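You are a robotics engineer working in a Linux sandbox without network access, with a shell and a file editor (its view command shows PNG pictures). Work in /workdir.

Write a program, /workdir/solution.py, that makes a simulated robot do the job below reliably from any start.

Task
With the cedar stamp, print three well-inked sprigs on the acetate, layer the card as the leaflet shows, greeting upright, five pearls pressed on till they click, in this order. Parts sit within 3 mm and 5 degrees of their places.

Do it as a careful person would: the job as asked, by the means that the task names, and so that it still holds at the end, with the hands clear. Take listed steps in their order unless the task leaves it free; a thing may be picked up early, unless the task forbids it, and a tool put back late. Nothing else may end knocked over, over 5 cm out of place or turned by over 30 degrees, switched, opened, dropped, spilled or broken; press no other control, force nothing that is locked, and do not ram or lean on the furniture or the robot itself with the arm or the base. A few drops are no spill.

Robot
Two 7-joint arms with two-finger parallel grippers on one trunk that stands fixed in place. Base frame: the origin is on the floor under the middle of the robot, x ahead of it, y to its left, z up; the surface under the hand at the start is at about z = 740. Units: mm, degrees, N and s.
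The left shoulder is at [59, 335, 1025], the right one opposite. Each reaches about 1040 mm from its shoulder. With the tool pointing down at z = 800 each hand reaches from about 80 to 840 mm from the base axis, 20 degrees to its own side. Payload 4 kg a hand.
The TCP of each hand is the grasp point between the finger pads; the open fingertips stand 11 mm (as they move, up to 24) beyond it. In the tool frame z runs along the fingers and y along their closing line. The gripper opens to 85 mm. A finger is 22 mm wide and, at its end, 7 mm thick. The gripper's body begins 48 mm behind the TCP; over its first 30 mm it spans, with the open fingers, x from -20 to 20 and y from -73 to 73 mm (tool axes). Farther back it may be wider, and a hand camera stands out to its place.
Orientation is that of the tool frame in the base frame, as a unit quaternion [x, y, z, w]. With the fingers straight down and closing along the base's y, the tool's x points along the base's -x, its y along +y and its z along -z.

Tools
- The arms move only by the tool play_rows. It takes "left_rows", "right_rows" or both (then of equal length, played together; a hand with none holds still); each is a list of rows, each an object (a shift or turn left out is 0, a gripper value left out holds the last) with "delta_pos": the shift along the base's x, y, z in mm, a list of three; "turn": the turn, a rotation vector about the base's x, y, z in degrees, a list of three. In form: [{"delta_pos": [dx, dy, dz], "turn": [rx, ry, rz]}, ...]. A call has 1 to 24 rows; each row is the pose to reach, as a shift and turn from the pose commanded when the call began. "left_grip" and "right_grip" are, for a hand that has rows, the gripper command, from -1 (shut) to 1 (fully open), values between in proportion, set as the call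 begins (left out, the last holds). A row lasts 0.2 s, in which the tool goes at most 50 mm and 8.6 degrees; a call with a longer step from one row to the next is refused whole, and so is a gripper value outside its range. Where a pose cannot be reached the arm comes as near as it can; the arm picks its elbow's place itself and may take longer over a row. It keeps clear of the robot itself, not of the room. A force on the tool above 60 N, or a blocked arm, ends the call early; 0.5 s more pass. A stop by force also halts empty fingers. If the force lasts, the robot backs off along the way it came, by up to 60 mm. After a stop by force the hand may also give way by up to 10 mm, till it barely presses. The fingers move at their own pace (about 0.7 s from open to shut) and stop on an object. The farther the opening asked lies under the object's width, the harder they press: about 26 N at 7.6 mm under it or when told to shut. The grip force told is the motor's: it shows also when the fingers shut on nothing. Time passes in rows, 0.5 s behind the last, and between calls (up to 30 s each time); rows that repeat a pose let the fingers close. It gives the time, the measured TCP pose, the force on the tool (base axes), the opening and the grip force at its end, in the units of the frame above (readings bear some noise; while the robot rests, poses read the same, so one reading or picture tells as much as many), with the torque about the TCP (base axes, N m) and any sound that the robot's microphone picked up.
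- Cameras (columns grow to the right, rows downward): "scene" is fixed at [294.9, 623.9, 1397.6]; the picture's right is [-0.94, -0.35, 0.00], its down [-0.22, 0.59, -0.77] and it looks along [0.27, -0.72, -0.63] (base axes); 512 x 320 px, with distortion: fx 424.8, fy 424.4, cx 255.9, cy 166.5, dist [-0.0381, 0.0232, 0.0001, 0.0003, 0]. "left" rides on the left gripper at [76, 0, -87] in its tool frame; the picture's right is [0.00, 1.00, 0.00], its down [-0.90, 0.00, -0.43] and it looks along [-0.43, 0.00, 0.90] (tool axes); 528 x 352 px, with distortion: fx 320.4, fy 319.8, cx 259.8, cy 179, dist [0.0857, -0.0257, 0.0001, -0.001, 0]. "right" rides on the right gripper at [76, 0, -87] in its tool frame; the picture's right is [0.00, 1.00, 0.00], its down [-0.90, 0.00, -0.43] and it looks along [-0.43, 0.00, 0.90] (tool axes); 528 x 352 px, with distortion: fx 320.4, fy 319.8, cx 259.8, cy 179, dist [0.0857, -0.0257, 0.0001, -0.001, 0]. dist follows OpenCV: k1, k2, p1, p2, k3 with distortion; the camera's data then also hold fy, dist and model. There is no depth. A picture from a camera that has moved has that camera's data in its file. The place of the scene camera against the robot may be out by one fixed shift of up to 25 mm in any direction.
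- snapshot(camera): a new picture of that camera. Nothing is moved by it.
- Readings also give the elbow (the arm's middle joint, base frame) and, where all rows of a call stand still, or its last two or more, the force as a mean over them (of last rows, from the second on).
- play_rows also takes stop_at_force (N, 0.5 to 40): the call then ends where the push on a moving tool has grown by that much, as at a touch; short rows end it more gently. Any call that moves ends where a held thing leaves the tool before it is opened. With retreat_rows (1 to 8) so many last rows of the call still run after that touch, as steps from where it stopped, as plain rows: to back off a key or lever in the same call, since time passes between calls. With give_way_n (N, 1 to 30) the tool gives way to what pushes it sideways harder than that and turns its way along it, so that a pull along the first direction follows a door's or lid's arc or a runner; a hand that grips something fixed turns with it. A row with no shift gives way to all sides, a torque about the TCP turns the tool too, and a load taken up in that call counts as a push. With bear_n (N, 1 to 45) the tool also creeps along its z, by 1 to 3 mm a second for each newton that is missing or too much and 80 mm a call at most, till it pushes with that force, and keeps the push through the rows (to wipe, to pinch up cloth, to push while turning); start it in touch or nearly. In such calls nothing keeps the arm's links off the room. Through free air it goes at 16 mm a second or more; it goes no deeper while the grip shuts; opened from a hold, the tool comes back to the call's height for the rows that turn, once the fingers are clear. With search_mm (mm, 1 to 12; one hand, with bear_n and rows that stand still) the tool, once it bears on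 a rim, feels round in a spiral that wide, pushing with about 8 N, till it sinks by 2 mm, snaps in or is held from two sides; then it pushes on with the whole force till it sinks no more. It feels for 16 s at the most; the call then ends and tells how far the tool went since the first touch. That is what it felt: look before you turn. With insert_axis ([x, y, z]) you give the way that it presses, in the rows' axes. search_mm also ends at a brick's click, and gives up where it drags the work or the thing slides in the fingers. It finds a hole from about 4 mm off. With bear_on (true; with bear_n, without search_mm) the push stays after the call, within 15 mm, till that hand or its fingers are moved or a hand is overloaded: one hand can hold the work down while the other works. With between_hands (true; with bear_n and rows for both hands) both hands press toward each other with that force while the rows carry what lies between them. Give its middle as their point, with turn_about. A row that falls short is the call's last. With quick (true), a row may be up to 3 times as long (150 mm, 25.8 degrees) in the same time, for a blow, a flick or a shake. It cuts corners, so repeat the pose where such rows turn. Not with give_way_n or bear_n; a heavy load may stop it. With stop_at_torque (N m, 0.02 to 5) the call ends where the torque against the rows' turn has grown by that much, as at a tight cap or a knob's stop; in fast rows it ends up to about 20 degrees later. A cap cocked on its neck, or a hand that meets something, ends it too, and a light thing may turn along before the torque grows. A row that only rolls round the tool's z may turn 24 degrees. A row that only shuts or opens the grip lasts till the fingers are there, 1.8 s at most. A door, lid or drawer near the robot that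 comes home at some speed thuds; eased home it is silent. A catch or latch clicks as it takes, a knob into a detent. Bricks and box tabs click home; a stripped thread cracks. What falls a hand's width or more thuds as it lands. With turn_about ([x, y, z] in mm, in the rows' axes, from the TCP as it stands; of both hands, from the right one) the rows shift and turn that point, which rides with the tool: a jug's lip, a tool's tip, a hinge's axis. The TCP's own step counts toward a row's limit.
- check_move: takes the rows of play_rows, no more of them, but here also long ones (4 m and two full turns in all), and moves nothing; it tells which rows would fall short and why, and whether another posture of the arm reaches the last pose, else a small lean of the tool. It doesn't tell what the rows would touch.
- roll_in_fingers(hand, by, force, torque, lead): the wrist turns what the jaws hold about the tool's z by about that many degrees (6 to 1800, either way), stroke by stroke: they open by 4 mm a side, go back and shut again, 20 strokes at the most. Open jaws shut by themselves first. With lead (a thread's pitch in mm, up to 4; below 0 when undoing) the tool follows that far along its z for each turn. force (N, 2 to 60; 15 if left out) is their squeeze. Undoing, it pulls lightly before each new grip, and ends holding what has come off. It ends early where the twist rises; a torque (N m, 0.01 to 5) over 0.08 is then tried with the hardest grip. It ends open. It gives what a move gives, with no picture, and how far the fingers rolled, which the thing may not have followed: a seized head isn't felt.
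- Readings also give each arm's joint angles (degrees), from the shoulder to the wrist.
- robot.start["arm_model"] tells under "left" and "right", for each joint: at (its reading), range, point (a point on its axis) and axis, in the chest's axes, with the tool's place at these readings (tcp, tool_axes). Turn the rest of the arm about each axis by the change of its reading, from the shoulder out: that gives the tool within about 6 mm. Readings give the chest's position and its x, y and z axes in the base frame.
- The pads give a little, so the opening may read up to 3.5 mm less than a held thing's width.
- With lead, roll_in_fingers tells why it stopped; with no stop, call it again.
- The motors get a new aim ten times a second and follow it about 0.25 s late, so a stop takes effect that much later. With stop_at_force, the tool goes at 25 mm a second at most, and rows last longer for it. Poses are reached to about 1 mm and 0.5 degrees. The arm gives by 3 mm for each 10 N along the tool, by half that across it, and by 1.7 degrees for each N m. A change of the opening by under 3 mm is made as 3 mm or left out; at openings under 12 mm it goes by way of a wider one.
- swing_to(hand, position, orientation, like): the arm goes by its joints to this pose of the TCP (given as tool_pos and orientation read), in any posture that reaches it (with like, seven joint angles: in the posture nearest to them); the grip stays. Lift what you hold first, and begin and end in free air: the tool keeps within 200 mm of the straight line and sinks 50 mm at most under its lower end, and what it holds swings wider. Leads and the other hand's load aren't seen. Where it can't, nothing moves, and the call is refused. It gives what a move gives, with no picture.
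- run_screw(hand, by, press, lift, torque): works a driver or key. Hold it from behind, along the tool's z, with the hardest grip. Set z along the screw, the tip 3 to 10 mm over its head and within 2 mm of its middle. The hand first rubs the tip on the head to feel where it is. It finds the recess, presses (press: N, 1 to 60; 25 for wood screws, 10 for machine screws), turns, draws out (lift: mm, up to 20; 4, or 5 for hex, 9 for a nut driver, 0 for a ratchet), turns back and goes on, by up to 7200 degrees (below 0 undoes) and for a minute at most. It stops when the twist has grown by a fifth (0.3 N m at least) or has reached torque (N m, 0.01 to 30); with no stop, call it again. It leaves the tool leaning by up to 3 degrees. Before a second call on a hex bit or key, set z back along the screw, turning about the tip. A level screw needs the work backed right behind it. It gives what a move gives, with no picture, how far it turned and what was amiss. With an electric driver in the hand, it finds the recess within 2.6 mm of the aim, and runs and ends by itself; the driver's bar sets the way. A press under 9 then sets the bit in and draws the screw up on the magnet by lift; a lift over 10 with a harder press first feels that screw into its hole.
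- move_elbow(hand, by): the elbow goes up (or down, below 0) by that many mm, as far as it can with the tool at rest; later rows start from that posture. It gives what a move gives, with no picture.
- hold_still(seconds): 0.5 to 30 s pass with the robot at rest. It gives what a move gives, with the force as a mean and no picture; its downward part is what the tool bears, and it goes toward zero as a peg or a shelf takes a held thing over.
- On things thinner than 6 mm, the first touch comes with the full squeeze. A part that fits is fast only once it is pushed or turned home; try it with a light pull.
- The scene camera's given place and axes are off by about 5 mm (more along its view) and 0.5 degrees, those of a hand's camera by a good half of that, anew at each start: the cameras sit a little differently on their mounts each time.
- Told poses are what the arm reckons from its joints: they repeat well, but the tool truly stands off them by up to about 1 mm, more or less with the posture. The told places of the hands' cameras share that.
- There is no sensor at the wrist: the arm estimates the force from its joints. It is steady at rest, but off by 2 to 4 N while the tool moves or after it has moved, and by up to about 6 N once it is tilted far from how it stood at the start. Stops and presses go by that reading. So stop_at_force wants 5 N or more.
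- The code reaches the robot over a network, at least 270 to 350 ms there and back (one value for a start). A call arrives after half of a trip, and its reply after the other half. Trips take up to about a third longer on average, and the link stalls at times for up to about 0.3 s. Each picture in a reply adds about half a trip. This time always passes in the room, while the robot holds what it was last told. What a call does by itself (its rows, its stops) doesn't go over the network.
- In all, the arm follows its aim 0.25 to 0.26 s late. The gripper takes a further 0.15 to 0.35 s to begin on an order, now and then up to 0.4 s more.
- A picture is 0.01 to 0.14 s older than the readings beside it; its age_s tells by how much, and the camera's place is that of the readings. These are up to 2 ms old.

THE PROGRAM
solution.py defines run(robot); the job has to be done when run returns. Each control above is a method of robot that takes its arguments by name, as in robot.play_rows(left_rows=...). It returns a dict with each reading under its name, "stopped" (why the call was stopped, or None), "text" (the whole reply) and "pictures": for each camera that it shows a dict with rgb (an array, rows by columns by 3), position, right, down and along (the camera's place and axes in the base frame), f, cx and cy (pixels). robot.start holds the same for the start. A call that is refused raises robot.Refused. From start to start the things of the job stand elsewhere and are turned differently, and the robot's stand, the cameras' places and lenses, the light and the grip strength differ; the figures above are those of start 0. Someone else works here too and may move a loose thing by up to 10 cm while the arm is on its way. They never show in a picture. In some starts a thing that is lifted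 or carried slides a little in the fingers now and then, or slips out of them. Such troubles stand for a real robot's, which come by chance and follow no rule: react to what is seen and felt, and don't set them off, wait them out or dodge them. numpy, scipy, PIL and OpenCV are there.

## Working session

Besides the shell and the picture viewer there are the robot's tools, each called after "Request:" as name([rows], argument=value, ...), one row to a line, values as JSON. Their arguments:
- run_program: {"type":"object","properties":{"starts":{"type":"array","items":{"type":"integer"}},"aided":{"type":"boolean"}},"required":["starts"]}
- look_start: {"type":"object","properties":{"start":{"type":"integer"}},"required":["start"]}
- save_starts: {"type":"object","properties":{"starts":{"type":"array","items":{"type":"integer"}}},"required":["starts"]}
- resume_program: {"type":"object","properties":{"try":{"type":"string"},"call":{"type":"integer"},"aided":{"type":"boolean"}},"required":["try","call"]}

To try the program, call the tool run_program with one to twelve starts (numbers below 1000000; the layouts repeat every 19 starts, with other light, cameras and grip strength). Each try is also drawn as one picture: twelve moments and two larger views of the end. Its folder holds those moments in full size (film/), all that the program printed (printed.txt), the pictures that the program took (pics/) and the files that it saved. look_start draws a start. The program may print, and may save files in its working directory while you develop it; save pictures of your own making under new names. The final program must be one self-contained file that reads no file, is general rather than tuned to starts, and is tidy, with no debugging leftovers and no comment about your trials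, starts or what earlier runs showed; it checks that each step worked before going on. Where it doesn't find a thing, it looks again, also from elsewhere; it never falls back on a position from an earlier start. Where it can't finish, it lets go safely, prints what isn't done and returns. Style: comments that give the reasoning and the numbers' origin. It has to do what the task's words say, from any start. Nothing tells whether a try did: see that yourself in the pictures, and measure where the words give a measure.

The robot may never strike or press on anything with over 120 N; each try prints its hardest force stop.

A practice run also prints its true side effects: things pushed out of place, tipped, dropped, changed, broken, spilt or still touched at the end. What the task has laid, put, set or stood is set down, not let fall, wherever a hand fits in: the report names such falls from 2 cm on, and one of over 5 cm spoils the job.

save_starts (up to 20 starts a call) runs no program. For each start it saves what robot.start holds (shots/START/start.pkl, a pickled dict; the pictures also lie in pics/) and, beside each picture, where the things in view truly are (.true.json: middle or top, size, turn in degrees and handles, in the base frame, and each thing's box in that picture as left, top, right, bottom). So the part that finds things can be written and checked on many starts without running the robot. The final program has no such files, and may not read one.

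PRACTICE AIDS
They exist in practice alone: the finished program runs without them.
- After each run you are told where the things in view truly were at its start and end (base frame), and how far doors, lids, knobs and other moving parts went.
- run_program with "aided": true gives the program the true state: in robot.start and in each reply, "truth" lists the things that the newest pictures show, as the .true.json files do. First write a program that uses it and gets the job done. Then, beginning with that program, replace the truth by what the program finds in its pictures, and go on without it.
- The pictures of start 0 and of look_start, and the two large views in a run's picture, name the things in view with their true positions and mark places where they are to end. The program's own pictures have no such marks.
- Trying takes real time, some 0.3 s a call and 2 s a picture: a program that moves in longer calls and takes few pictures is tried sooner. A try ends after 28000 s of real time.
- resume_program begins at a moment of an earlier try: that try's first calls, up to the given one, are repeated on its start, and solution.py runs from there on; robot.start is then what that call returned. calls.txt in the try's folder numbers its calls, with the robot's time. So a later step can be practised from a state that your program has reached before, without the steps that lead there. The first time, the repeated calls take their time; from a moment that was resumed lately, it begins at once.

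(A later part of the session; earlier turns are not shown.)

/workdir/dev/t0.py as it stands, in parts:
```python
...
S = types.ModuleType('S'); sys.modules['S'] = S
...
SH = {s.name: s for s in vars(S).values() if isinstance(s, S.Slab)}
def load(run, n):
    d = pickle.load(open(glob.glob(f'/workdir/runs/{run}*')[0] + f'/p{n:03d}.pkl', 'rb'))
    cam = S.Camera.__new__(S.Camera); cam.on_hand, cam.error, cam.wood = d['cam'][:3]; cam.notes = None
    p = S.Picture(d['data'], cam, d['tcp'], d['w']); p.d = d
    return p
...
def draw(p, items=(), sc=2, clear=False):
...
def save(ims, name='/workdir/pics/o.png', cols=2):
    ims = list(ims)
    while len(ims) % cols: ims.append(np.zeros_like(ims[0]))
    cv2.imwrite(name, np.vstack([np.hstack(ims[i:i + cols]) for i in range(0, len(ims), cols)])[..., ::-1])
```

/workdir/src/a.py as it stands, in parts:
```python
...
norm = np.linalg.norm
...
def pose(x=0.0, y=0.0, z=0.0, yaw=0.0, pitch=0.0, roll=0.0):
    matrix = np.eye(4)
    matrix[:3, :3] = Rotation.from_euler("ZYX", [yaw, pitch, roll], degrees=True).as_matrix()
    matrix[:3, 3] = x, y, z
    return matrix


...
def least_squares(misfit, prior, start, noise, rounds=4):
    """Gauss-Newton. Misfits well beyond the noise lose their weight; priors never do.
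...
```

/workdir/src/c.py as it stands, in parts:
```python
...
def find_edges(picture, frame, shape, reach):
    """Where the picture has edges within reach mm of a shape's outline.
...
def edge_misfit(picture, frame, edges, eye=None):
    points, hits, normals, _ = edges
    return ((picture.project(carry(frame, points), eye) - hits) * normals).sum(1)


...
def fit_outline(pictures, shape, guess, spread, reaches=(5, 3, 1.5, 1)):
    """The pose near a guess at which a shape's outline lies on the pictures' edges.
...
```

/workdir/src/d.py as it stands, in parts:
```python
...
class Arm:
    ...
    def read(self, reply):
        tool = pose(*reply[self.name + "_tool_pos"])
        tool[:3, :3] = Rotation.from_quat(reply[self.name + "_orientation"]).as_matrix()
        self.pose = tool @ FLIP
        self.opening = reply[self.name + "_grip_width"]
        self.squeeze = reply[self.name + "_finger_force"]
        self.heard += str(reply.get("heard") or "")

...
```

```bash
cd /workdir; sed -n 291,560p src/e.py; cat dev/hook.py; cat dev/t0.py; cat dev/summ.py; cat dev/sub.py; cat build.sh
```

```text
                arm.settle(shifted(target, z=min(shape.thick + 6, 18)), tolerance=0.8)
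                arm.lower(target, 1.5)
                if arm.pose[2, 3] - target[2, 3] < 2:  # a tip may stand on a rail, but not on the thing
                    if arm.take(shape.width, LAYER_SQUEEZE if shape.holes else np.inf):
                        arm.held, arm.hold = shape, inv(arm.pose) @ thing.frame
                        arm.rise(12, 4)
                        return plan
                    arm.grip(shape.width + 12)
            arm.rise(HOVER)
        raise Trouble(f"the {shape.name} could not be gripped")

    def bring(self, arm, frame, clearance):
        """Carries the held thing to a pose, with its underside that far over the board."""
        target = frame @ inv(arm.hold)
        arm.travel(target, target[2, 3] + self.board + clearance + arm.held.thick - frame[2, 3])

    def put_down(self, arm, thing, frame):
        self.bring(arm, shifted(frame, z=7), 26 if thing.shape is STAMP else 48)
        arm.lower(shifted(frame @ inv(arm.hold), z=-9))
        thing.frame = arm.pose @ arm.hold
        arm.let_go(12)
        arm.rise(HOVER)

    def give_up(self):
        for arm in self.arms:
            if arm.held:
                arm.lower(shifted(arm.pose, z=-70), 2)
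                arm.let_go()
                arm.rise(HOVER)

    # ---- printing

    def print_sprigs(self):
        stamp, window, pad = self.thing(STAMP), self.thing(WINDOW), self.thing(PAD)
        left, home = [pose(x, y, FILM + STAMP.thick - WINDOW.thick, yaw) for x, y, yaw in SPRIGS], None
        for _ in range(8):
            for thing in (window, pad):
                if not thing.known:
                    self.search(thing)
            if not stamp.known:
                self.search(stamp)
            choice = [window.frame @ sprig_pose for sprig_pose in left]
            try:
                arm = self.pick(stamp, [choice if self.plan(stamp, [choice]).arm else choice[:1]]).arm
                home = stamp.frame if home is None else home
                if self.learn_label(arm):
                    while left and self.ink(arm, pad) and self.press_sprig(arm, window, left[0]):
                        left.pop(0)
                self.put_down(arm, stamp, home)
                home = None
                if not left:
                    return
            except Dropped as trouble:
                print(trouble)
                stamp.known = False
        raise Trouble("the stamp could not be brought to print")

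    def learn_label(self, arm):
        """Measures the stamp in the hand, and keeps its top's picture to notice any sliding."""
        picture = arm.look()
        fit = refine(picture, STAMP, picture.hand @ arm.hold)
        if fit:
            arm.hold = self.first_hold = inv(picture.hand) @ fit.frame
            self.label = Pattern.learn([picture], [fit.frame], 18, 14, 9)
        return bool(fit)

    def aim_stamp(self, arm, thing, place):
        """Brings the stamp to 8 mm over a pose on a thing, looking there for both. Returns the
        hand's pose at contact, or None if the thing is gone or the stamp has slid too far."""
        for _ in range(3):
            expected = thing.frame
            if not np.isfinite(arm.strain(expected @ place @ inv(arm.hold))):
                return None
            self.bring(arm, shifted(expected @ place, z=16), 26)
            picture = arm.look()
            if not self.measure_hold(arm, picture) or max(gap(self.first_hold, arm.hold)) > 3.5:
                return None
            picture.hide(carry(picture.hand @ arm.hold, list(itertools.product((-21, 21), (-19, 19), (0, -STAMP.thick)))))
            thing.known = self.spot(thing, picture, 130, 0.3)
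            if not thing.known:
                return None
            if max(gap(expected, thing.frame)) < 8:
                return thing.frame @ place @ inv(arm.hold)
        return None

    def ink(self, arm, pad):
        """Ink builds up dab by dab; four at 14 N fill the die without blotting it."""
        top = FELT + STAMP.thick
        turns = [pose(z=top, yaw=yaw) for yaw in (0, 90, 180, 270)]
        place = min(turns, key=lambda place: arm.strain(pad.frame @ place @ inv(arm.hold))
                    + abs(arm.coordinates(pad.frame @ place @ inv(arm.hold))[5] - arm.coordinates(arm.pose)[5]) / 180)
        contact = self.aim_stamp(arm, pad, place)
        if contact is None:
            return False
        for along in (-9, -3, 3, 9):
            dab = shifted(contact, *(along * pad.frame[:3, 1]))
            arm.move(shifted(dab, z=5))
            if arm.lower(shifted(dab, z=-9)) or arm.pose[2, 3] - dab[2, 3] > 4:
                pad.known = False
                return False
            arm.bear(min(14, 0.6 * arm.strength), 1.6)
            arm.rise(15, 7)
        return True

    def press_sprig(self, arm, window, place):
        """One print: 16 N for 4 s is firm, yet under the 22 N that slide the stamp in the fingers."""
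        for inward in (0, 0.08):
            contact = self.aim_stamp(arm, window, shifted(place, *(-inward * place[:2, 3])))
            if contact is None:
                return False
            arm.settle(shifted(contact, z=11), tolerance=0.6)
            if arm.lower(shifted(contact, z=-9)):
                break
            if arm.pose[2, 3] - contact[2, 3] < 2:  # on the rim, the block would stand 3 mm higher
                arm.bear(min(16, 0.65 * arm.strength), 4.8)
                arm.rise(22, 4)
                return True
        window.known = False
        return False

    # ---- layers

    def lay(self, shape, x, level):
        thing = self.thing(shape)
        for _ in range(5):
            try:
                arm = self.pick(thing, [[self.card @ pose(x, 0, level + shape.thick)]]).arm
                origin = thing.frame
                if not self.thread(arm, x, level):
                    self.put_down(arm, thing, origin)
                    continue
            except Dropped as trouble:
                print(trouble)
                thing.known = False
                continue
            thing.frame = arm.pose @ arm.hold
            arm.let_go()
            if self.is_seated(arm, thing, pose(x, 0, level + shape.thick)):
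                return
        raise Trouble(f"the {shape.name} does not go down on its pegs")

    def thread(self, arm, x, level):
        """Lowers the held layer over its pegs. A hole that is more than its play off catches on
        the peg's shoulder; the layer is then lifted, measured again and tried a little aside."""
        shape = arm.held

        def at(height, aside=(0, 0)):
            return self.card @ pose(x + aside[0], aside[1], height + shape.thick)

        self.bring(arm, at(PIN_TOP + 6), CARD_THICK + PIN_TOP + 8)
        for aside in RETRIES:
            picture = arm.look()
            if not (self.measure_hold(arm, picture) and self.track_card(picture)):
                return False
            to_hand, holes = inv(arm.hold), carry(arm.hold, [(*hole, 0) for hole in shape.holes])
            arm.settle(at(PIN_TOP + 4, aside) @ to_hand, holes, 1)
            if arm.lower(at(SHOULDER + 2.5, aside) @ to_hand):
                arm.settle(at(SHOULDER + 2.5, aside) @ to_hand, holes)
                if arm.lower(at(SHOULDER - 3.5, aside) @ to_hand, 0.8) and self.is_past_shoulders(arm):
                    arm.lower(shifted(arm.pose, z=at(level - 1.5)[2, 3] - (arm.pose @ arm.hold)[2, 3]))
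                    if (arm.pose @ arm.hold)[2, 3] - at(level)[2, 3] < 3.5:  # a fingertip may land first
                        return True
            arm.rise(at(PIN_TOP + 6)[2, 3] - (arm.pose @ arm.hold)[2, 3], 3)
        return False

    def is_past_shoulders(self, arm):
        """A caught layer may tip in the fingers before the arm feels it, so its holes are looked at."""
        self.measure_hold(arm, arm.look())
        holes = carry(inv(self.card) @ arm.pose @ arm.hold, [(*hole, -arm.held.thick) for hole in arm.held.holes])
        return holes[:, 2].max() < SHOULDER - 1.2

    def is_seated(self, arm, thing, place):
        """Looks twice on the way up. The task allows 3 mm; no corner may be off by more than 2.5."""
        pictures = []
        for _ in range(2):
            arm.rise(HOVER / 2)
            pictures.append(arm.look())
        self.track_card(pictures[-1])
        thing.frame = self.card @ place
        corners = list(itertools.product((-thing.shape.half_x, thing.shape.half_x), (-56, 56), [0]))
        return (self.look_closer(thing, pictures)
                and abs(carry(thing.frame, corners) - carry(self.card @ place, corners)).max() < 2.5)

    # ---- pearls

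    def set_pearls(self):
        pearls, missing = [thing for thing in self.things if thing.shape is PEARL], 0
        holly = inv(self.card) @ self.thing(HOLLY).frame
        # The pin that is hardest to reach comes first, and gets the handiest pearl.
        for x, y in sorted(PINS, key=lambda pin: (-pin[0], pin[1])):
            place = pose(*((x, y) if y else holly[:2, 3]), SHOULDER + PEARL_HIGH)
            pearl = min(pearls, key=lambda thing: (not thing.known, self.plan(thing, self.turns_of(place)).cost))
            pearls.remove(pearl)
            try:
                self.set_pearl(pearl, place)
            except Trouble as trouble:
                print(trouble)
                self.give_up()
                missing += 1
        if missing:
            raise Trouble(f"{missing} of the pearls are not on")

    def turns_of(self, place):
        return [[self.card @ place @ pose(yaw=yaw)] for yaw in range(0, 360, 15)]

    def set_pearl(self, pearl, place):
        for _ in range(5):
            try:
                plan = self.pick(pearl, self.turns_of(place))
                arm, origin = plan.arm, pearl.frame
                if self.press_pearl(arm, place @ pose(yaw=yaw_of(plan.goals[0]) - yaw_of(self.card))):
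                    pearl.frame = self.card @ place
                    arm.let_go()
                    arm.rise(HOVER)
                    return
                self.put_down(arm, pearl, origin)
            except Dropped as trouble:
                print(trouble)
                pearl.known = False
        raise Trouble("a pearl does not click onto its pin")

    def press_pearl(self, arm, place):
        """A pearl slides freely over its pin and clicks at 6 to 10 N. Off centre it stands on
        the pin's tip, 8 mm higher; it is then tried a little aside."""
        rise = PIN_TOP - SHOULDER

        def hand_at(height, aside=(0, 0)):
            hand = self.card @ pose(z=height) @ place @ inv(arm.hold)
            return shifted(hand, *carry(pose(yaw=yaw_of(hand)), (*aside, 0)))

        self.bring(arm, self.card @ pose(z=rise + 6) @ place, 48)
        for aside in PEARL_RETRIES:
            picture = arm.look()
            self.measure_hold(arm, picture)
            self.track_card(picture)
            arm.settle(hand_at(rise + 3, aside), [arm.hold[:3, 3]])
            arm.heard = ""
            arm.lower(hand_at(-2, aside), 0.8)
            if arm.pose[2, 3] - hand_at(0)[2, 3] < rise / 2:
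                for force in (13, 19, 26):
                    arm.lower(shifted(arm.pose, z=-force * 0.8), force / 22, force)
                    if "snap" in arm.heard or "click" in arm.heard:
                        return True
            arm.rise(hand_at(rise + 6)[2, 3] - arm.pose[2, 3], 4)
        return False


def run(robot):
    job = Job(robot)
    try:
        job.run()
    except (Trouble, robot.Refused) as trouble:
        print(f"{trouble}; not done: {', '.join(job.to_do)}")
        job.give_up()
    for arm in job.arms:
        arm.park()


# ======================= development wrapper
import pickle as _pk, time as _time, traceback as _tb
np.set_printoptions(suppress=True, precision=2, linewidth=200)
_log = open('dev.log', 'w'); _st = {'n': 0, 'truth': None, 'calls': 0, 'clock': 0}
def _L(*a): print(f"[{_st['calls']} t{_st['clock']:.0f}]", *a, file=_log, flush=True)
_KEY = {'card back':'card back','green band':'green spacer','red band':'red ribbon','acetate window':'acetate','gold frame':'gold','holly band':'holly','greeting band':'greeting','stamp':'stamp','ink pad':'ink pad','pearl':'pearl'}
def _tr(shape, T):
    c = [t for t in _st['truth'] or [] if _KEY[shape.name] in t['name']]
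    if not c: return ''
    t = min(c, key=lambda t: norm(np.array(t['centre'][:2]) - T[:2, 3]))
    return f"TRUE {t['centre']} y{t['yaw']+90} t{t['tilt']} z{t['foot_top_z']}"
class _R:
    def __init__(s, r): s.r = r; s.start = r.start; s.Refused = r.Refused
    def __getattr__(s, k):
        def f(**kw):
            o = getattr(s.r, k)(**kw); _st['calls'] += 1
            if o.get('truth'): _st['truth'] = o['truth']
            _st['clock'] = o.get('clock', _st['clock']); _st['o'] = o
            if k == 'play_rows':
                h = 'left' if 'left_rows' in kw else 'right'
                ex = [l[:150] for l in o['text'].split('\n') if not l.startswith(('left_', 'right_', 'chest', 'clock')) and 'joints allow' not in l]
                _L('  .', h[0], len(kw[h + '_rows']), {a: b for a, b in kw.items() if 'rows' not in a} or '', o[h + '_tool_pos'], 'F', o[h + '_contact_force'], 'w', o[h + '_grip_width'], o[h + '_finger_force'], 'J7', o[h + '_joint angles'][6], ex or '')
            return o
        return f
_look = Arm.look
def _look2(s):
    p = _look(s); _st['n'] += 1
    _pk.dump({'data': _st['o']['pictures'][s.name], 'arm': s.name, 'tcp': s.pose[:3, 3], 'w': s.opening, 'cam': (s.camera.on_hand, s.camera.error, s.camera.wood), 'held': s.held and s.held.name, 'hold': s.hold, 'truth': _st['o'].get('truth'), 'card': _st['job'].card}, open(f"p{_st['n']:03d}.pkl", 'wb'))
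    _L('look', _st['n'], s.name); return p
Arm.look = _look2
def _wrap(cls, name, after):
    g = getattr(cls, name)
    def f(s, *a, **k):
        _st['job'] = s if cls is Job else _st['job']; r = g(s, *a, **k); m = after(s, r, *a, **k)
        if m: _L(name, m)
        return r
    setattr(cls, name, f)
_last = {}
def _keep(name, owner=None):
    g = getattr(owner, name) if owner else globals()[name]
    def f(*a, **k):
        r = g(*a, **k); _last[name] = r; _last['n' + name] = _last.get('n' + name, 0) + 1; return r
    setattr(owner, name, f) if owner else globals().__setitem__(name, f)
_keep('fit_outline'); _keep('fit', Pattern)
def _q(n): f = _last.get(n); return f'm{f.match:.2f} s{f.seen:.2f}' if f else ''
def _v(T): return np.r_[T[:3, 3], Rotation.from_matrix(T[:3, :3]).as_euler('ZYX', degrees=True)]
_wrap(Job, 'get_bearings', lambda s, r: str([(t.shape.name) for t in s.things if not t.known]) + ' unknown')
_wrap(Job, 'view_from', lambda s, r, *a: None)
_wrap(Job, 'spot', lambda s, r, th, p, span, *a: (r or span < 200) and f"{th.shape.name} {r} {_v(th.frame)} {_q('fit' if th.shape is STAMP else 'fit_outline')} {_tr(th.shape, th.frame)}")
_wrap(Job, 'calibrate_on_card', lambda s, r, arm: f"{arm.name} err {arm.camera.error} card {_v(s.card)} wood {np.exp(arm.camera.wood)} spots {len(arm.camera.notes.spots)}")
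_wrap(Job, 'track_card', lambda s, r, p: f"{r} {_v(s.card)} {_q('fit')} {_tr(CARD, s.card)}")
_wrap(Job, 'measure_hold', lambda s, r, arm, p: f"{arm.held.name} {r} {_v(arm.hold)} {_q('fit' if arm.held is STAMP else 'fit_outline')} n{_last.get('nfit_outline')} at {_v(p.hand @ arm.hold)[:4]} {_tr(arm.held, p.hand @ arm.hold)}")
_wrap(Job, 'plan', lambda s, r, th, c: r.arm and th.shape is not PEARL and f"{th.shape.name} {r.arm.name} {_v(r.grip)}")
_wrap(Job, 'pick', lambda s, r, th, c: f"{th.shape.name} {r.arm.name} hold {_v(r.arm.hold)} sq {r.arm.squeeze}")
_wrap(Job, 'look_closer', lambda s, r, th, ps: f"{th.shape.name} {r} {_v(th.frame)} {_q('fit' if th.shape is STAMP else 'fit_outline')} {_tr(th.shape, th.frame)}")
_wrap(Job, 'is_seated', lambda s, r, p, th, pl: f"{th.shape.name} {r} {_v(inv(s.card @ pl) @ th.frame)} {_q('fit_outline')} {_tr(th.shape, th.frame)}")
for _n in ('is_past_shoulders', 'thread', 'press_pearl', 'ink', 'press_sprig', 'learn_label'): _wrap(Job, _n, lambda s, r, *a: f"=> {r}")
_wrap(Job, 'search', lambda s, r, th: 'SEARCHED ' + th.shape.name)
_run = run
def run(robot):
    try: _run(_R(robot))
    except Exception: _L(_tb.format_exc()); raise
    _L('END cpu', _time.process_time())
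import sys, pickle, types, glob, numpy as np, cv2
np.set_printoptions(suppress=True, precision=2, linewidth=200)
S = types.ModuleType('S'); sys.modules['S'] = S
exec(compile(''.join(open(f).read() for f in sorted(glob.glob('/workdir/src/[a-g].py'))), 'S', 'exec'), S.__dict__)
SH = {s.name: s for s in vars(S).values() if isinstance(s, S.Slab)}
def load(run, n):
    d = pickle.load(open(glob.glob(f'/workdir/runs/{run}*')[0] + f'/p{n:03d}.pkl', 'rb'))
    cam = S.Camera.__new__(S.Camera); cam.on_hand, cam.error, cam.wood = d['cam'][:3]; cam.notes = None
    p = S.Picture(d['data'], cam, d['tcp'], d['w']); p.d = d
    return p
def v(T): return np.r_[T[:3, 3], S.Rotation.from_matrix(T[:3, :3]).as_euler('ZYX', degrees=True)]
def draw(p, items=(), sc=2, clear=False):
    im = cv2.resize(p.d['data']['rgb'], None, fx=sc, fy=sc, interpolation=cv2.INTER_CUBIC).copy()
    if clear:
        m = cv2.resize(p.clear, None, fx=sc, fy=sc, interpolation=cv2.INTER_NEAREST) == 0
        im[m] = im[m] * 0.6 + np.array([0, 0, 90])
    for shape, T, col in items:
        o = shape.outline(S.carry(S.inv(T), p.eye[:3, 3]))
        for q in p.project(S.carry(T, o[:, 0])): cv2.circle(im, tuple(np.round((q + .5) * sc - .5).astype(int).tolist()), 1, col, -1)
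    return im
def save(ims, name='/workdir/pics/o.png', cols=2):
    ims = list(ims)
    while len(ims) % cols: ims.append(np.zeros_like(ims[0]))
    cv2.imwrite(name, np.vstack([np.hstack(ims[i:i + cols]) for i in range(0, len(ims), cols)])[..., ::-1])
import sys, re, glob
for d in sys.argv[1:]:
  for d in sorted(glob.glob(f'/workdir/runs/{d}*')):
    L = open(d + '/dev.log').read().split('\n')
    pr = [l for l in open(d + '/printed.txt').read().split('\n') if l and not l.startswith('done:')]
    ev = [l for l in L if '  . ' not in l]
    def c(k): return sum(k in l for l in ev)
    print('==', d.split('/')[-1], ev[-2][:40], f"picks {c('] pick ')} holds {c('measure_hold')} tracks {c('track_card')} searches {c('SEARCHED')}", pr)
    for l in ev:
        m = re.search(r' m(\d\.\d\d) s', l)
        if 'False' in l or 'None' in l or 'SEARCHED' in l or 'Error' in l or ("unknown" in l and '[] unk' not in l) or (m and float(m[1]) < 0.78 and ('measure_hold' in l or 'is_seated' in l)): print('  ', l[:200])
    for l in L:
        if '  . ' in l and ('reach' in l or 'thud' in l or 'left the' in l or 'above 60' in l or 'blocked' in l or 'leaves' in l): print('  ', l[:260])
def sub(f, a, b):
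    f = '/workdir/' + f; s = open(f).read(); assert s.count(a) == 1, (f, s.count(a), a); open(f, 'w').write(s.replace(a, b))
def between(f, a, b, new):
    f = '/workdir/' + f; s = open(f).read(); assert s.count(a) == 1, (f, s.count(a), a); i = s.index(a); j = s.index(b, i + 1) if b else len(s)
    open(f, 'w').write(s[:i] + new + s[j:])
#!/bin/sh
cd /workdir; cat src/[a-g].py > solution.py
[ "$1" = dev ] && cat dev/hook.py >> solution.py
python -c "import ast;ast.parse(open('solution.py').read())" && wc -l solution.py
```

```bash
cd /workdir; ls runs; D=$(ls -d runs/019_start2*); ls $D | head -30; grep -v '  \. ' $D/dev.log | grep -n -i holly | head -40
```

```text
002_start0
003_start0
004_start0
005_start0
006_start0
007_start0
008_start0
009_start0
010_start18
010_start2
010_start6
011_start0
012_start0
013_start0
014_start0
015_start0
016_start0
016_start1
016_start2
016_start3
017_start1
017_start2
018_start1
019_start1
019_start2
019_start3
019_start4
calls.txt
dev.log
film
film.png
p001.pkl
p002.pkl
p003.pkl
p004.pkl
p005.pkl
p006.pkl
p007.pkl
p008.pkl
p009.pkl
p010.pkl
p011.pkl
p012.pkl
p013.pkl
p014.pkl
p015.pkl
p016.pkl
p017.pkl
p018.pkl
p019.pkl
p020.pkl
p021.pkl
p022.pkl
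p023.pkl
p024.pkl
p025.pkl
p026.pkl
22:[37 t93] spot holly band True [717.29  83.4  755.01   4.3    0.08  -1.88] m1.00 s1.00 TRUE [717.0, 84.0, 757.0] y4.0 t4 z[746.0, 768.0]
311:[529 t949] plan holly band left [ -0.     1.67  19.33 -90.    -4.     0.  ]
313:[532 t957] spot holly band True [717.17  84.21 755.37   4.17  -0.06  -3.32] m1.00 s1.00 TRUE [717.0, 84.0, 757.0] y4.0 t4 z[746.0, 768.0]
315:[534 t959] look_closer holly band True [717.08  84.58 756.     4.17  -0.16  -3.32] m0.94 s1.00 TRUE [717.0, 84.0, 757.0] y4.0 t4 z[746.0, 768.0]
316:[537 t964] plan holly band left [ -0.     1.67  19.33 -90.    -4.     0.  ]
318:[539 t966] spot holly band True [717.05  84.69 755.36   4.19  -0.12  -3.04] m1.00 s1.00 TRUE [717.0, 84.0, 757.0] y4.0 t4 z[746.0, 768.0]
320:[541 t968] look_closer holly band True [717.31  84.62 755.5    4.17  -0.48  -3.27] m0.96 s1.00 TRUE [717.0, 84.0, 757.0] y4.0 t4 z[746.0, 768.0]
321:[544 t974] plan holly band left [ -0.     1.67  19.33 -90.    -4.     0.  ]
323:[546 t975] spot holly band True [717.28  84.33 755.55   4.15  -0.16  -3.18] m1.00 s1.00 TRUE [717.0, 84.0, 757.0] y4.0 t4 z[746.0, 768.0]
325:[548 t977] look_closer holly band True [717.21  84.68 755.58   4.15  -0.12  -3.41] m0.95 s1.00 TRUE [717.0, 84.0, 757.0] y4.0 t4 z[746.0, 768.0]
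326:[553 t985] plan holly band left [ -0.     1.67  19.33 -90.    -4.     0.  ]
328:[555 t986] spot holly band True [716.78  84.34 755.22   4.17  -0.29  -3.18] m1.00 s1.00 TRUE [717.0, 84.0, 757.0] y4.0 t4 z[746.0, 768.0]
330:[557 t988] look_closer holly band True [717.    84.3  754.8    4.2   -0.54  -3.51] m0.96 s1.00 TRUE [717.0, 84.0, 757.0] y4.0 t4 z[746.0, 768.0]
331:[560 t994] plan holly band left [ -0.     1.67  19.33 -90.    -4.     0.  ]
333:[562 t996] spot holly band True [717.31  84.9  754.92   4.18  -0.28  -3.06] m1.00 s1.00 TRUE [717.0, 84.0, 757.0] y4.0 t4 z[746.0, 768.0]
335:[564 t998] look_closer holly band True [717.35  84.87 755.62   4.17  -0.2   -3.18] m0.90 s1.00 TRUE [717.0, 84.0, 757.0] y4.0 t4 z[746.0, 768.0]
336:[567 t1004] plan holly band left [ -0.     1.67  19.33 -90.    -4.     0.  ]
338:[569 t1005] spot holly band True [717.21  84.75 755.32   4.14  -0.1   -3.12] m1.00 s1.00 TRUE [717.0, 84.0, 757.0] y4.0 t4 z[746.0, 768.0]
340:[571 t1007] look_closer holly band True [717.13  84.68 755.35   4.16   0.01  -3.32] m1.00 s1.00 TRUE [717.0, 84.0, 757.0] y4.0 t4 z[746.0, 768.0]
341:[574 t1013] plan holly band left [ -0.     1.67  19.33 -90.    -4.     0.  ]
343:[576 t1014] spot holly band True [717.04  84.63 755.5    4.16  -0.14  -3.14] m1.00 s1.00 TRUE [717.0, 84.0, 757.0] y4.0 t4 z[746.0, 768.0]
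345:[578 t1017] look_closer holly band True [717.31  84.63 754.63   4.23  -0.33  -4.04] m0.84 s1.00 TRUE [717.0, 84.0, 757.0] y4.0 t4 z[746.0, 768.0]
346:[582 t1024] plan holly band left [  0.     0.    19.39 -90.     0.     0.  ]
348:[584 t1025] spot holly band True [717.49  84.77 755.84   4.18  -0.26  -3.05] m1.00 s1.00 TRUE [717.0, 84.0, 757.0] y4.0 t4 z[746.0, 768.0]
350:[586 t1028] look_closer holly band True [717.27  84.53 754.68   4.14   0.08  -3.62] m0.97 s1.00 TRUE [717.0, 84.0, 757.0] y4.0 t4 z[746.0, 768.0]
```

```bash
cd /workdir; D=runs/019_start2; grep -n -A22 '^\[529 ' $D/dev.log | cut -c1-230 | head -40; cd dev; cat > t_a.py <<'E'
from t0 import *
import re
L=open('/workdir/runs/019_start2/dev.log').read().split('\n')
ns=[int(l.split()[3]) for l in L if re.match(r'\[(53[0-9]) t\d+\] look \d',l)]
print(ns)
ims=[]
for n in ns[:2]:
    p=load('019_start2',n)
    ims.append(draw(p,[(S.HOLLY,S.pose(717.1,84.4,755.5,4.2,0,-3.3),(255,0,0))],2))
save(ims,cols=1)
E
python t_a.py
```

```text
731:[529 t949] look 103 left
732:[529 t949] track_card True [619.97  59.17 750.29  -0.6    0.01   0.  ] m0.48 s0.43 TRUE [620.0, 59.0, 764.0] y0.0 t0 z[746.0, 782.0]
733:[529 t949] look_closer gold frame True [620.41  59.55 767.59  -0.23   0.     0.  ] m0.89 s0.80 TRUE [620.0, 60.0, 767.0] y0.0 t0 z[765.0, 769.0]
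734:[529 t949] is_seated gold frame True [ 0.43  0.38 -0.71  0.36 -0.01 -0.  ] m0.89 s0.80 TRUE [620.0, 60.0, 767.0] y0.0 t0 z[765.0, 769.0]
735:[529 t949] plan holly band left [ -0.     1.67  19.33 -90.    -4.     0.  ]
736-[530 t955]   . l 22 {'left_grip': -0.19294117647058828} [698.6, 82.7, 830.7] F [2.0, -0.5, -0.4] w 34.9 0.2 J7 -82.5 
737-[531 t957]   . l 3 {'left_grip': -0.19294117647058828} [716.9, 85.5, 829.8] F [2.7, -1.7, 0.5] w 34.9 0.0 J7 -103.7 
738-[532 t957] look 104 left
739-[532 t957] spot holly band True [717.17  84.21 755.37   4.17  -0.06  -3.32] m1.00 s1.00 TRUE [717.0, 84.0, 757.0] y4.0 t4 z[746.0, 768.0]
740-[533 t959]   . l 3  [717.5, 87.3, 791.6] F [-0.5, -1.0, -0.3] w 34.9 0.0 J7 -101.2 
741-[534 t959] look 105 left
742-[534 t959] look_closer holly band True [717.08  84.58 756.     4.17  -0.16  -3.32] m0.94 s1.00 TRUE [717.0, 84.0, 757.0] y4.0 t4 z[746.0, 768.0]
743-[535 t960]   . l 1  [716.8, 87.1, 784.3] F [0.4, 0.0, 1.7] w 34.3 0.1 J7 -100.9 
744-[536 t963]   . l 7 {'stop_at_force': 6} [717.4, 87.5, 779.3] F [0.3, 0.7, 6.1] w 34.9 0.1 J7 -100.8 
745-[537 t964]   . l 4  [716.4, 87.8, 829.7] F [1.4, -0.7, -1.5] w 34.9 0.1 J7 -102.6 
746-[537 t964] plan holly band left [ -0.     1.67  19.33 -90.    -4.     0.  ]
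747-[538 t966]   . l 1 {'left_grip': -0.19294117647058828} [716.8, 87.6, 830.5] F [1.3, -0.7, -1.8] w 34.9 0.0 J7 -102.2 
748-[539 t966] look 106 left
749-[539 t966] spot holly band True [717.05  84.69 755.36   4.19  -0.12  -3.04] m1.00 s1.00 TRUE [717.0, 84.0, 757.0] y4.0 t4 z[746.0, 768.0]
750-[540 t968]   . l 3  [717.4, 86.7, 791.0] F [1.2, -0.5, -0.1] w 34.9 0.1 J7 -101.2 
751-[541 t968] look 107 left
752-[541 t968] look_closer holly band True [717.31  84.62 755.5    4.17  -0.48  -3.27] m0.96 s1.00 TRUE [717.0, 84.0, 757.0] y4.0 t4 z[746.0, 768.0]
753-[542 t970]   . l 1  [716.4, 87.5, 783.9] F [2.5, 0.3, -0.6] w 34.9 0.1 J7 -101.3 
754-[543 t972]   . l 7 {'stop_at_force': 6} [718.2, 87.3, 778.7] F [0.6, 0.6, 4.1] w 34.9 0.9 J7 -100.8 
755-[544 t974]   . l 4  [717.2, 88.1, 830.2] F [1.9, 1.4, -0.9] w 34.9 0.1 J7 -102.2 
756-[544 t974] plan holly band left [ -0.     1.67  19.33 -90.    -4.     0.  ]
757-[545 t975]   . l 1 {'left_grip': -0.19294117647058828} [717.4, 86.5, 830.0] F [1.6, 0.8, -0.9] w 34.9 0.2 J7 -102.3 
[104, 105, 106]
```

View /workdir/pics/o.png

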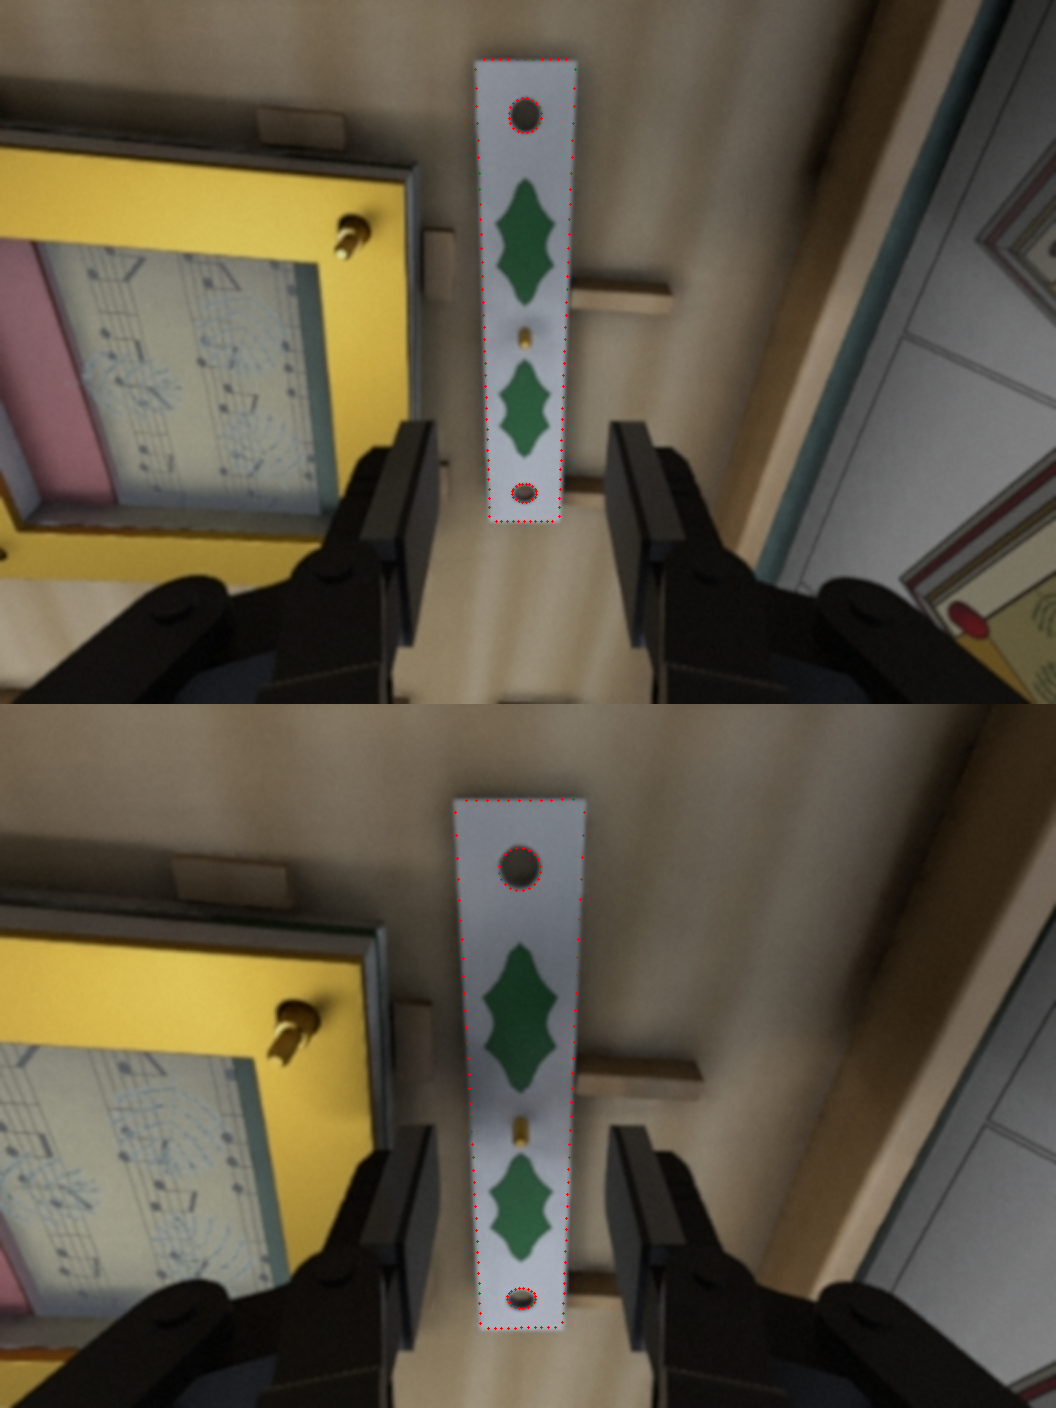

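```bash
cd /workdir; for s in 1 3 4; do echo == $s; grep -v '  \. ' runs/019_start$s/dev.log | grep -B4 'is_seated holly' | cut -c1-200; done
```

```text
== 1
[276 t498] look 56 right
[278 t500] look 57 right
[278 t500] track_card True [620.36 -90.86 750.29  -0.52   0.01  -0.  ] m0.39 s0.32 TRUE [620.0, -91.0, 764.0] y0.0 t0 z[746.0, 782.0]
[278 t500] look_closer holly band True [676.88 -91.11 774.83  -0.34  -0.19   1.58] m0.92 s1.00 TRUE [676.0, -91.0, 775.0] y0.0 t0 z[769.0, 781.0]
[278 t500] is_seated holly band False [ 0.51  0.26  2.54  0.17 -0.2   1.59] m0.92 s1.00 TRUE [676.0, -91.0, 775.0] y0.0 t0 z[769.0, 781.0]
--
[306 t534] look 62 right
[308 t536] look 63 right
[308 t536] track_card True [620.06 -91.06 750.65  -0.43   0.    -0.  ] m0.41 s0.37 TRUE [620.0, -91.0, 764.0] y0.0 t0 z[746.0, 782.0]
[308 t536] look_closer holly band True [676.29 -91.46 775.65  -0.35  -0.2    1.81] m0.93 s1.00 TRUE [675.0, -91.0, 775.0] y0.0 t0 z[769.0, 781.0]
[308 t536] is_seated holly band False [ 0.23  0.02  3.01  0.09 -0.2   1.82] m0.93 s1.00 TRUE [675.0, -91.0, 775.0] y0.0 t0 z[769.0, 781.0]
--
[351 t589] look 72 right
[353 t591] look 73 right
[353 t591] track_card True [619.81 -90.88 750.89  -0.47   0.01  -0.01] m0.41 s0.37 TRUE [619.0, -91.0, 764.0] y0.0 t0 z[746.0, 782.0]
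[353 t591] look_closer holly band True [676.14 -90.31 775.54  -0.3   -0.04   1.73] m0.97 s1.00 TRUE [675.0, -90.0, 775.0] y0.0 t0 z[769.0, 781.0]
[353 t591] is_seated holly band False [ 0.32  1.03  2.66  0.17 -0.05  1.73] m0.97 s1.00 TRUE [675.0, -90.0, 775.0] y0.0 t0 z[769.0, 781.0]
--
[379 t622] look 78 right
[381 t624] look 79 right
[381 t624] track_card True [619.6  -90.99 750.55  -0.59   0.    -0.  ] m0.41 s0.37 TRUE [620.0, -90.0, 764.0] y0.0 t0 z[746.0, 782.0]
[381 t624] look_closer holly band True [676.36 -91.47 774.84  -0.81   0.     0.  ] m0.98 s1.00 TRUE [676.0, -91.0, 775.0] y-1.0 t0 z[769.0, 781.0]
[381 t624] is_seated holly band True [ 0.76  0.1   2.29 -0.21 -0.    0.  ] m0.98 s1.00 TRUE [676.0, -91.0, 775.0] y-1.0 t0 z[769.0, 781.0]
== 3
[301 t535] look 56 left
[303 t537] look 57 left
[303 t537] track_card True [620.56  59.09 751.48   0.03   0.01  -0.01] m0.45 s0.44 TRUE [621.0, 59.0, 764.0] y0.0 t0 z[746.0, 782.0]
[303 t537] look_closer holly band True [676.62  59.71 774.33  -0.39   0.     0.  ] m0.93 s1.00 TRUE [677.0, 60.0, 775.0] y-1.0 t0 z[769.0, 781.0]
[303 t537] is_seated holly band True [ 0.06  0.59  0.86 -0.42 -0.01  0.01] m0.93 s1.00 TRUE [677.0, 60.0, 775.0] y-1.0 t0 z[769.0, 781.0]
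== 4
[284 t522] look 54 right
[286 t524] look 55 right
[286 t524] track_card True [619.47 -91.64 751.32  -0.54   0.01  -0.01] m0.39 s0.33 TRUE [621.0, -90.0, 764.0] y0.0 t0 z[746.0, 782.0]
[286 t524] look_closer holly band True [675.7  -92.41 773.6   -0.47   0.     0.  ] m0.94 s1.00 TRUE [676.0, -91.0, 775.0] y180.0 t0 z[769.0, 781.0]
[286 t524] is_seated holly band True [ 0.23 -0.24  0.28  0.07 -0.01  0.01] m0.94 s1.00 TRUE [676.0, -91.0, 775.0] y180.0 t0 z[769.0, 781.0]
```

```bash
cd /workdir/dev; cat > t_a.py <<'E'
from t0 import *
ims=[]
for n in (56,57):
    p=load('019_start1',n)
    ims.append(draw(p,[(S.HOLLY,S.pose(676.2,-91.1,773,-.34,0,0),(255,0,0))],3)[:, 380:1180])
save(ims,cols=2)
E
python t_a.py
```

```text
(no output)
```

View /workdir/pics/o.png

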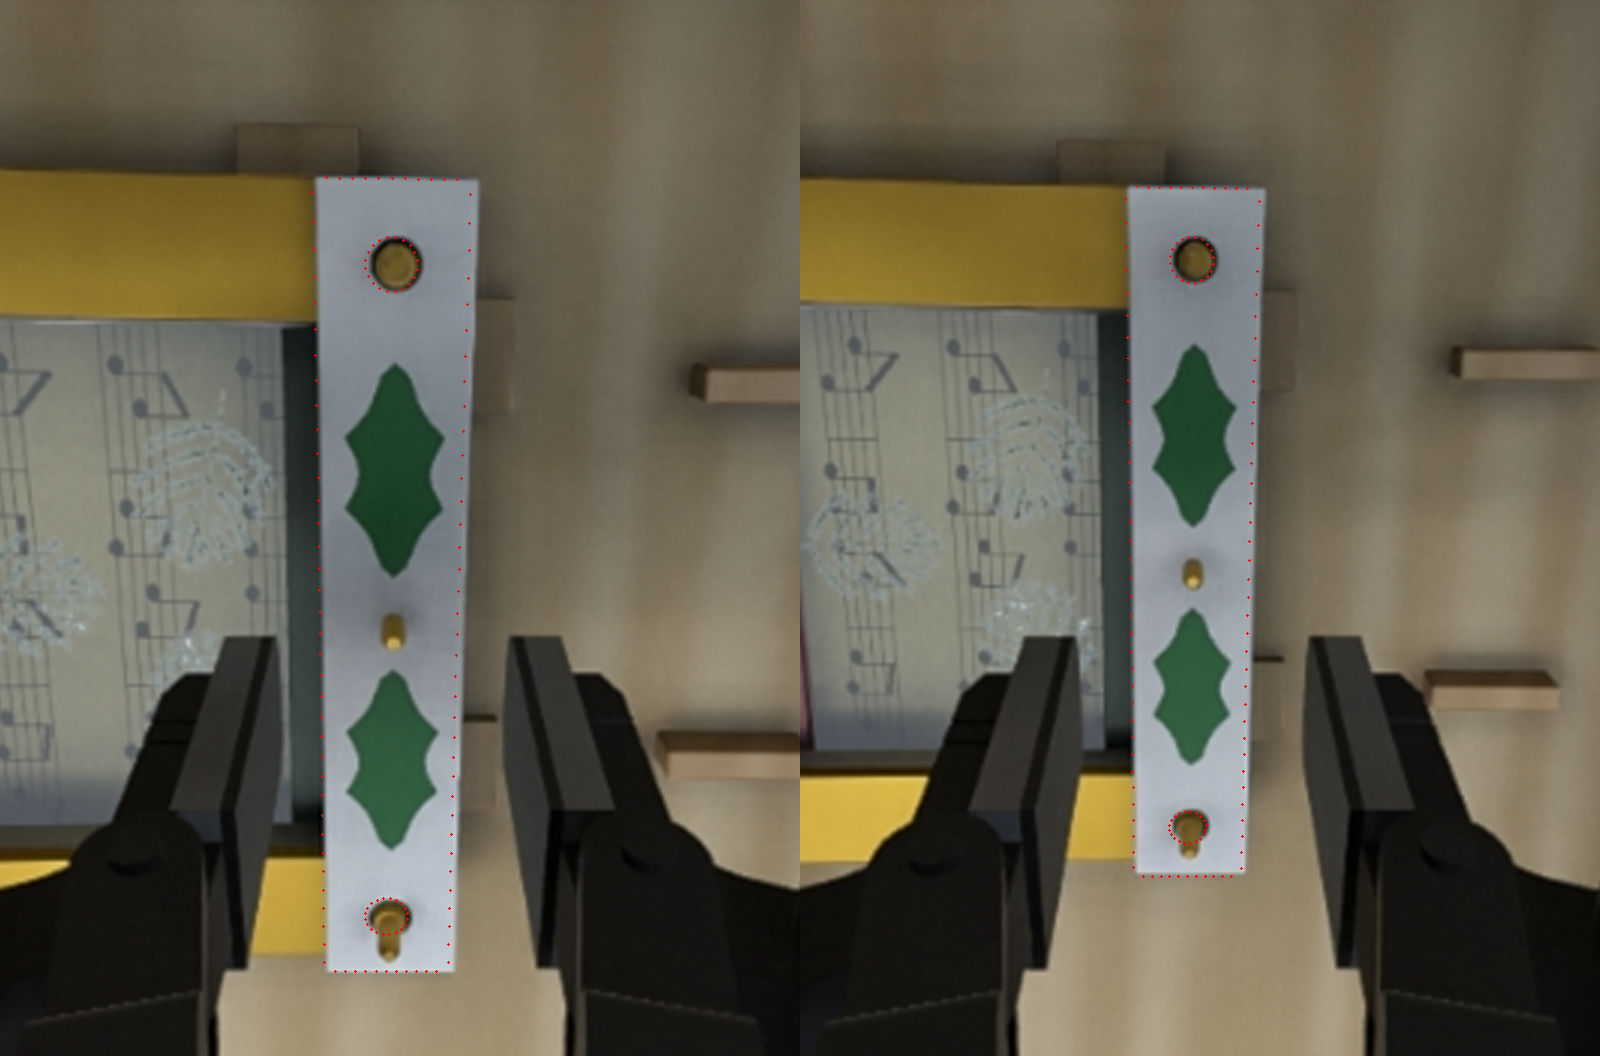

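```bash
cd /workdir/dev; cat > t_dim.py <<'E'
from t0 import *
import dataclasses, os
KEY={'green band':'green spacer','red band':'red ribbon','acetate window':'acetate','gold frame':'gold','holly band':'holly','greeting band':'greeting'}
runs=sys.argv[1:]
res={}
for run in runs:
  d=glob.glob(f'/workdir/runs/{run}*')[0]
  for f in sorted(glob.glob(d+'/p[0-9]*.pkl')):
    n=int(os.path.basename(f)[1:4])
    if n<13: continue
    p=load(run,n)
    for name,key in KEY.items():
      sh=SH[name]
      if p.d['held']==name: continue
      t=[t for t in p.d['truth'] or [] if key in t['name']]
      if not t or t[0]['tilt']>0: continue
      t=t[0]
      T=S.pose(t['centre'][0],t['centre'][1],t['foot_top_z'][0]+sh.thick,t['yaw']+90)
      if np.linalg.norm(T[:2,3]-p.hand[:2,3])>(25 if not sh.window else 70): continue
      fit=S.fit_outline([p],sh,T,np.array([3,3,.01,.01,.01,2]),(3,1.5,1))
      if fit.match<0.75 or fit.seen<0.6: continue
      e=S.find_edges(p,fit.frame,sh,1)
      pts=e[0]
      def mis(x):
        q=pts.copy()
        ex=abs(abs(q[:,0])-sh.half_x)<1e-6; ey=abs(abs(q[:,1])-sh.half_y)<1e-6
        q[ex,0]+=np.sign(q[ex,0])*x[3]; q[ey,1]+=np.sign(q[ey,1])*x[4]
        for hx,hy in sh.holes:
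          r=q[:,:2]-[hx,hy]; m=abs(np.linalg.norm(r,axis=1)-S.HOLE_RADIUS)<1e-4
          q[m,:2]+=r[m]/S.HOLE_RADIUS*x[5]; q[m,1]+=np.sign(hy)*x[6]; q[m,0]+=x[8]
        if sh.window:
          for k in (0,1):
            m=abs(abs(pts[:,k])-sh.window)<1e-6; q[m,k]+=np.sign(q[m,k])*x[7]
        return S.edge_misfit(p,fit.frame@S.pose(x[0],x[1],0,x[2]),(q,)+e[1:])
      x=S.least_squares(mis,lambda x:x/5,np.zeros(9),0.5,5)
      oncard=np.linalg.norm(T[:2,3]-p.d['card'][:2,3])<62
      res.setdefault((name,oncard),[]).append((run,n,p.d['arm'],p.hand[2,3]-T[2,3],x[3:]))
for k,vv in sorted(res.items()):
  X=np.array([r[4] for r in vv]); print(k,len(vv),'dhx dhy dr dholey dwin dholex',np.median(X,0),X.std(0))
  by={}
  for r in vv: by.setdefault(r[0][-2:]+r[2][0],[]).append(r[4][:2])
  print('     ',{a:np.median(b,0).round(2).tolist() for a,b in by.items()})
E
python t_dim.py 019_start1 019_start2 019_start3 019_start4
```

```text
('acetate window', np.False_) 13 dhx dhy dr dholey dwin dholex [-0.05 -0.06 -0.06 -0.   -0.16  0.  ] [0.11 0.12 0.06 0.12 0.1  0.07]
      {'t1l': [0.04, -0.06], 't2l': [-0.18, -0.11], 't3l': [-0.05, -0.06], 't4l': [-0.16, -0.29]}
('acetate window', np.True_) 6 dhx dhy dr dholey dwin dholex [ 0.03  0.05  0.11  0.07 -0.15 -0.11] [0.2  0.18 0.06 0.13 0.15 0.1 ]
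      {'t1l': [0.24, 0.28], 't2l': [-0.11, -0.01], 't3l': [0.03, 0.0], 't4l': [-0.31, -0.18]}
('gold frame', np.False_) 6 dhx dhy dr dholey dwin dholex [-0.14 -0.36  0.01 -0.05 -0.06 -0.06] [0.06 0.08 0.03 0.07 0.05 0.04]
      {'t1r': [-0.11, -0.34], 't3l': [-0.14, -0.4], 't4r': [-0.14, -0.36]}
('gold frame', np.True_) 6 dhx dhy dr dholey dwin dholex [-0.07 -0.28  0.11  0.08 -0.11 -0.03] [0.19 0.21 0.04 0.16 0.12 0.06]
      {'t1r': [-0.08, -0.12], 't3l': [-0.25, -0.46], 't4r': [-0.01, -0.21]}
('green band', np.False_) 12 dhx dhy dr dholey dwin dholex [ 0.02  0.04 -0.06 -0.01  0.    0.05] [0.06 0.21 0.04 0.15 0.   0.04]
      {'t1r': [0.11, 0.2], 't2r': [0.02, 0.0], 't3r': [-0.04, -0.29], 't4r': [0.03, 0.23]}
('green band', np.True_) 8 dhx dhy dr dholey dwin dholex [0.03 0.12 0.01 0.06 0.   0.11] [0.09 0.32 0.11 0.33 0.   0.12]
      {'t1r': [0.05, 0.38], 't2r': [-0.05, 0.12], 't3r': [-0.06, -0.37], 't4r': [0.12, 0.12]}
('greeting band', np.False_) 6 dhx dhy dr dholey dwin dholex [-0.05 -0.11 -0.12  0.    0.    0.03] [0.03 0.17 0.05 0.15 0.   0.02]
      {'t1l': [-0.03, 0.1], 't3l': [-0.06, -0.11], 't4l': [-0.08, -0.28]}
('greeting band', np.True_) 6 dhx dhy dr dholey dwin dholex [-0.03 -0.12  0.08 -0.12  0.   -0.09] [0.03 0.19 0.03 0.17 0.   0.03]
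      {'t1l': [0.01, 0.08], 't3l': [-0.05, -0.03], 't4l': [-0.03, -0.17]}
('holly band', np.False_) 6 dhx dhy dr dholey dwin dholex [ 0.33  0.07 -0.12  0.13  0.   -0.01] [0.03 0.17 0.07 0.14 0.   0.02]
      {'t1r': [0.33, 0.12], 't3l': [0.28, -0.07], 't4r': [0.35, 0.07]}
('holly band', np.True_) 23 dhx dhy dr dholey dwin dholex [ 0.32  0.04  0.07  0.02  0.   -0.05] [0.1  0.13 0.03 0.1  0.   0.06]
      {'t1r': [0.35, 0.05], 't3l': [0.13, -0.14], 't4r': [0.13, 0.05]}
('red band', np.False_) 8 dhx dhy dr dholey dwin dholex [-0.06 -0.17 -0.07 -0.01  0.    0.06] [0.06 0.22 0.04 0.17 0.   0.02]
      {'t1r': [-0.05, -0.14], 't2r': [-0.03, 0.06], 't3r': [-0.15, -0.41], 't4r': [-0.07, -0.11]}
('red band', np.True_) 8 dhx dhy dr dholey dwin dholex [-0.14 -0.02  0.14  0.1   0.    0.06] [0.06 0.14 0.07 0.16 0.   0.07]
      {'t1r': [-0.08, 0.12], 't2r': [-0.07, -0.02], 't3r': [-0.18, -0.21], 't4r': [-0.17, -0.07]}
```

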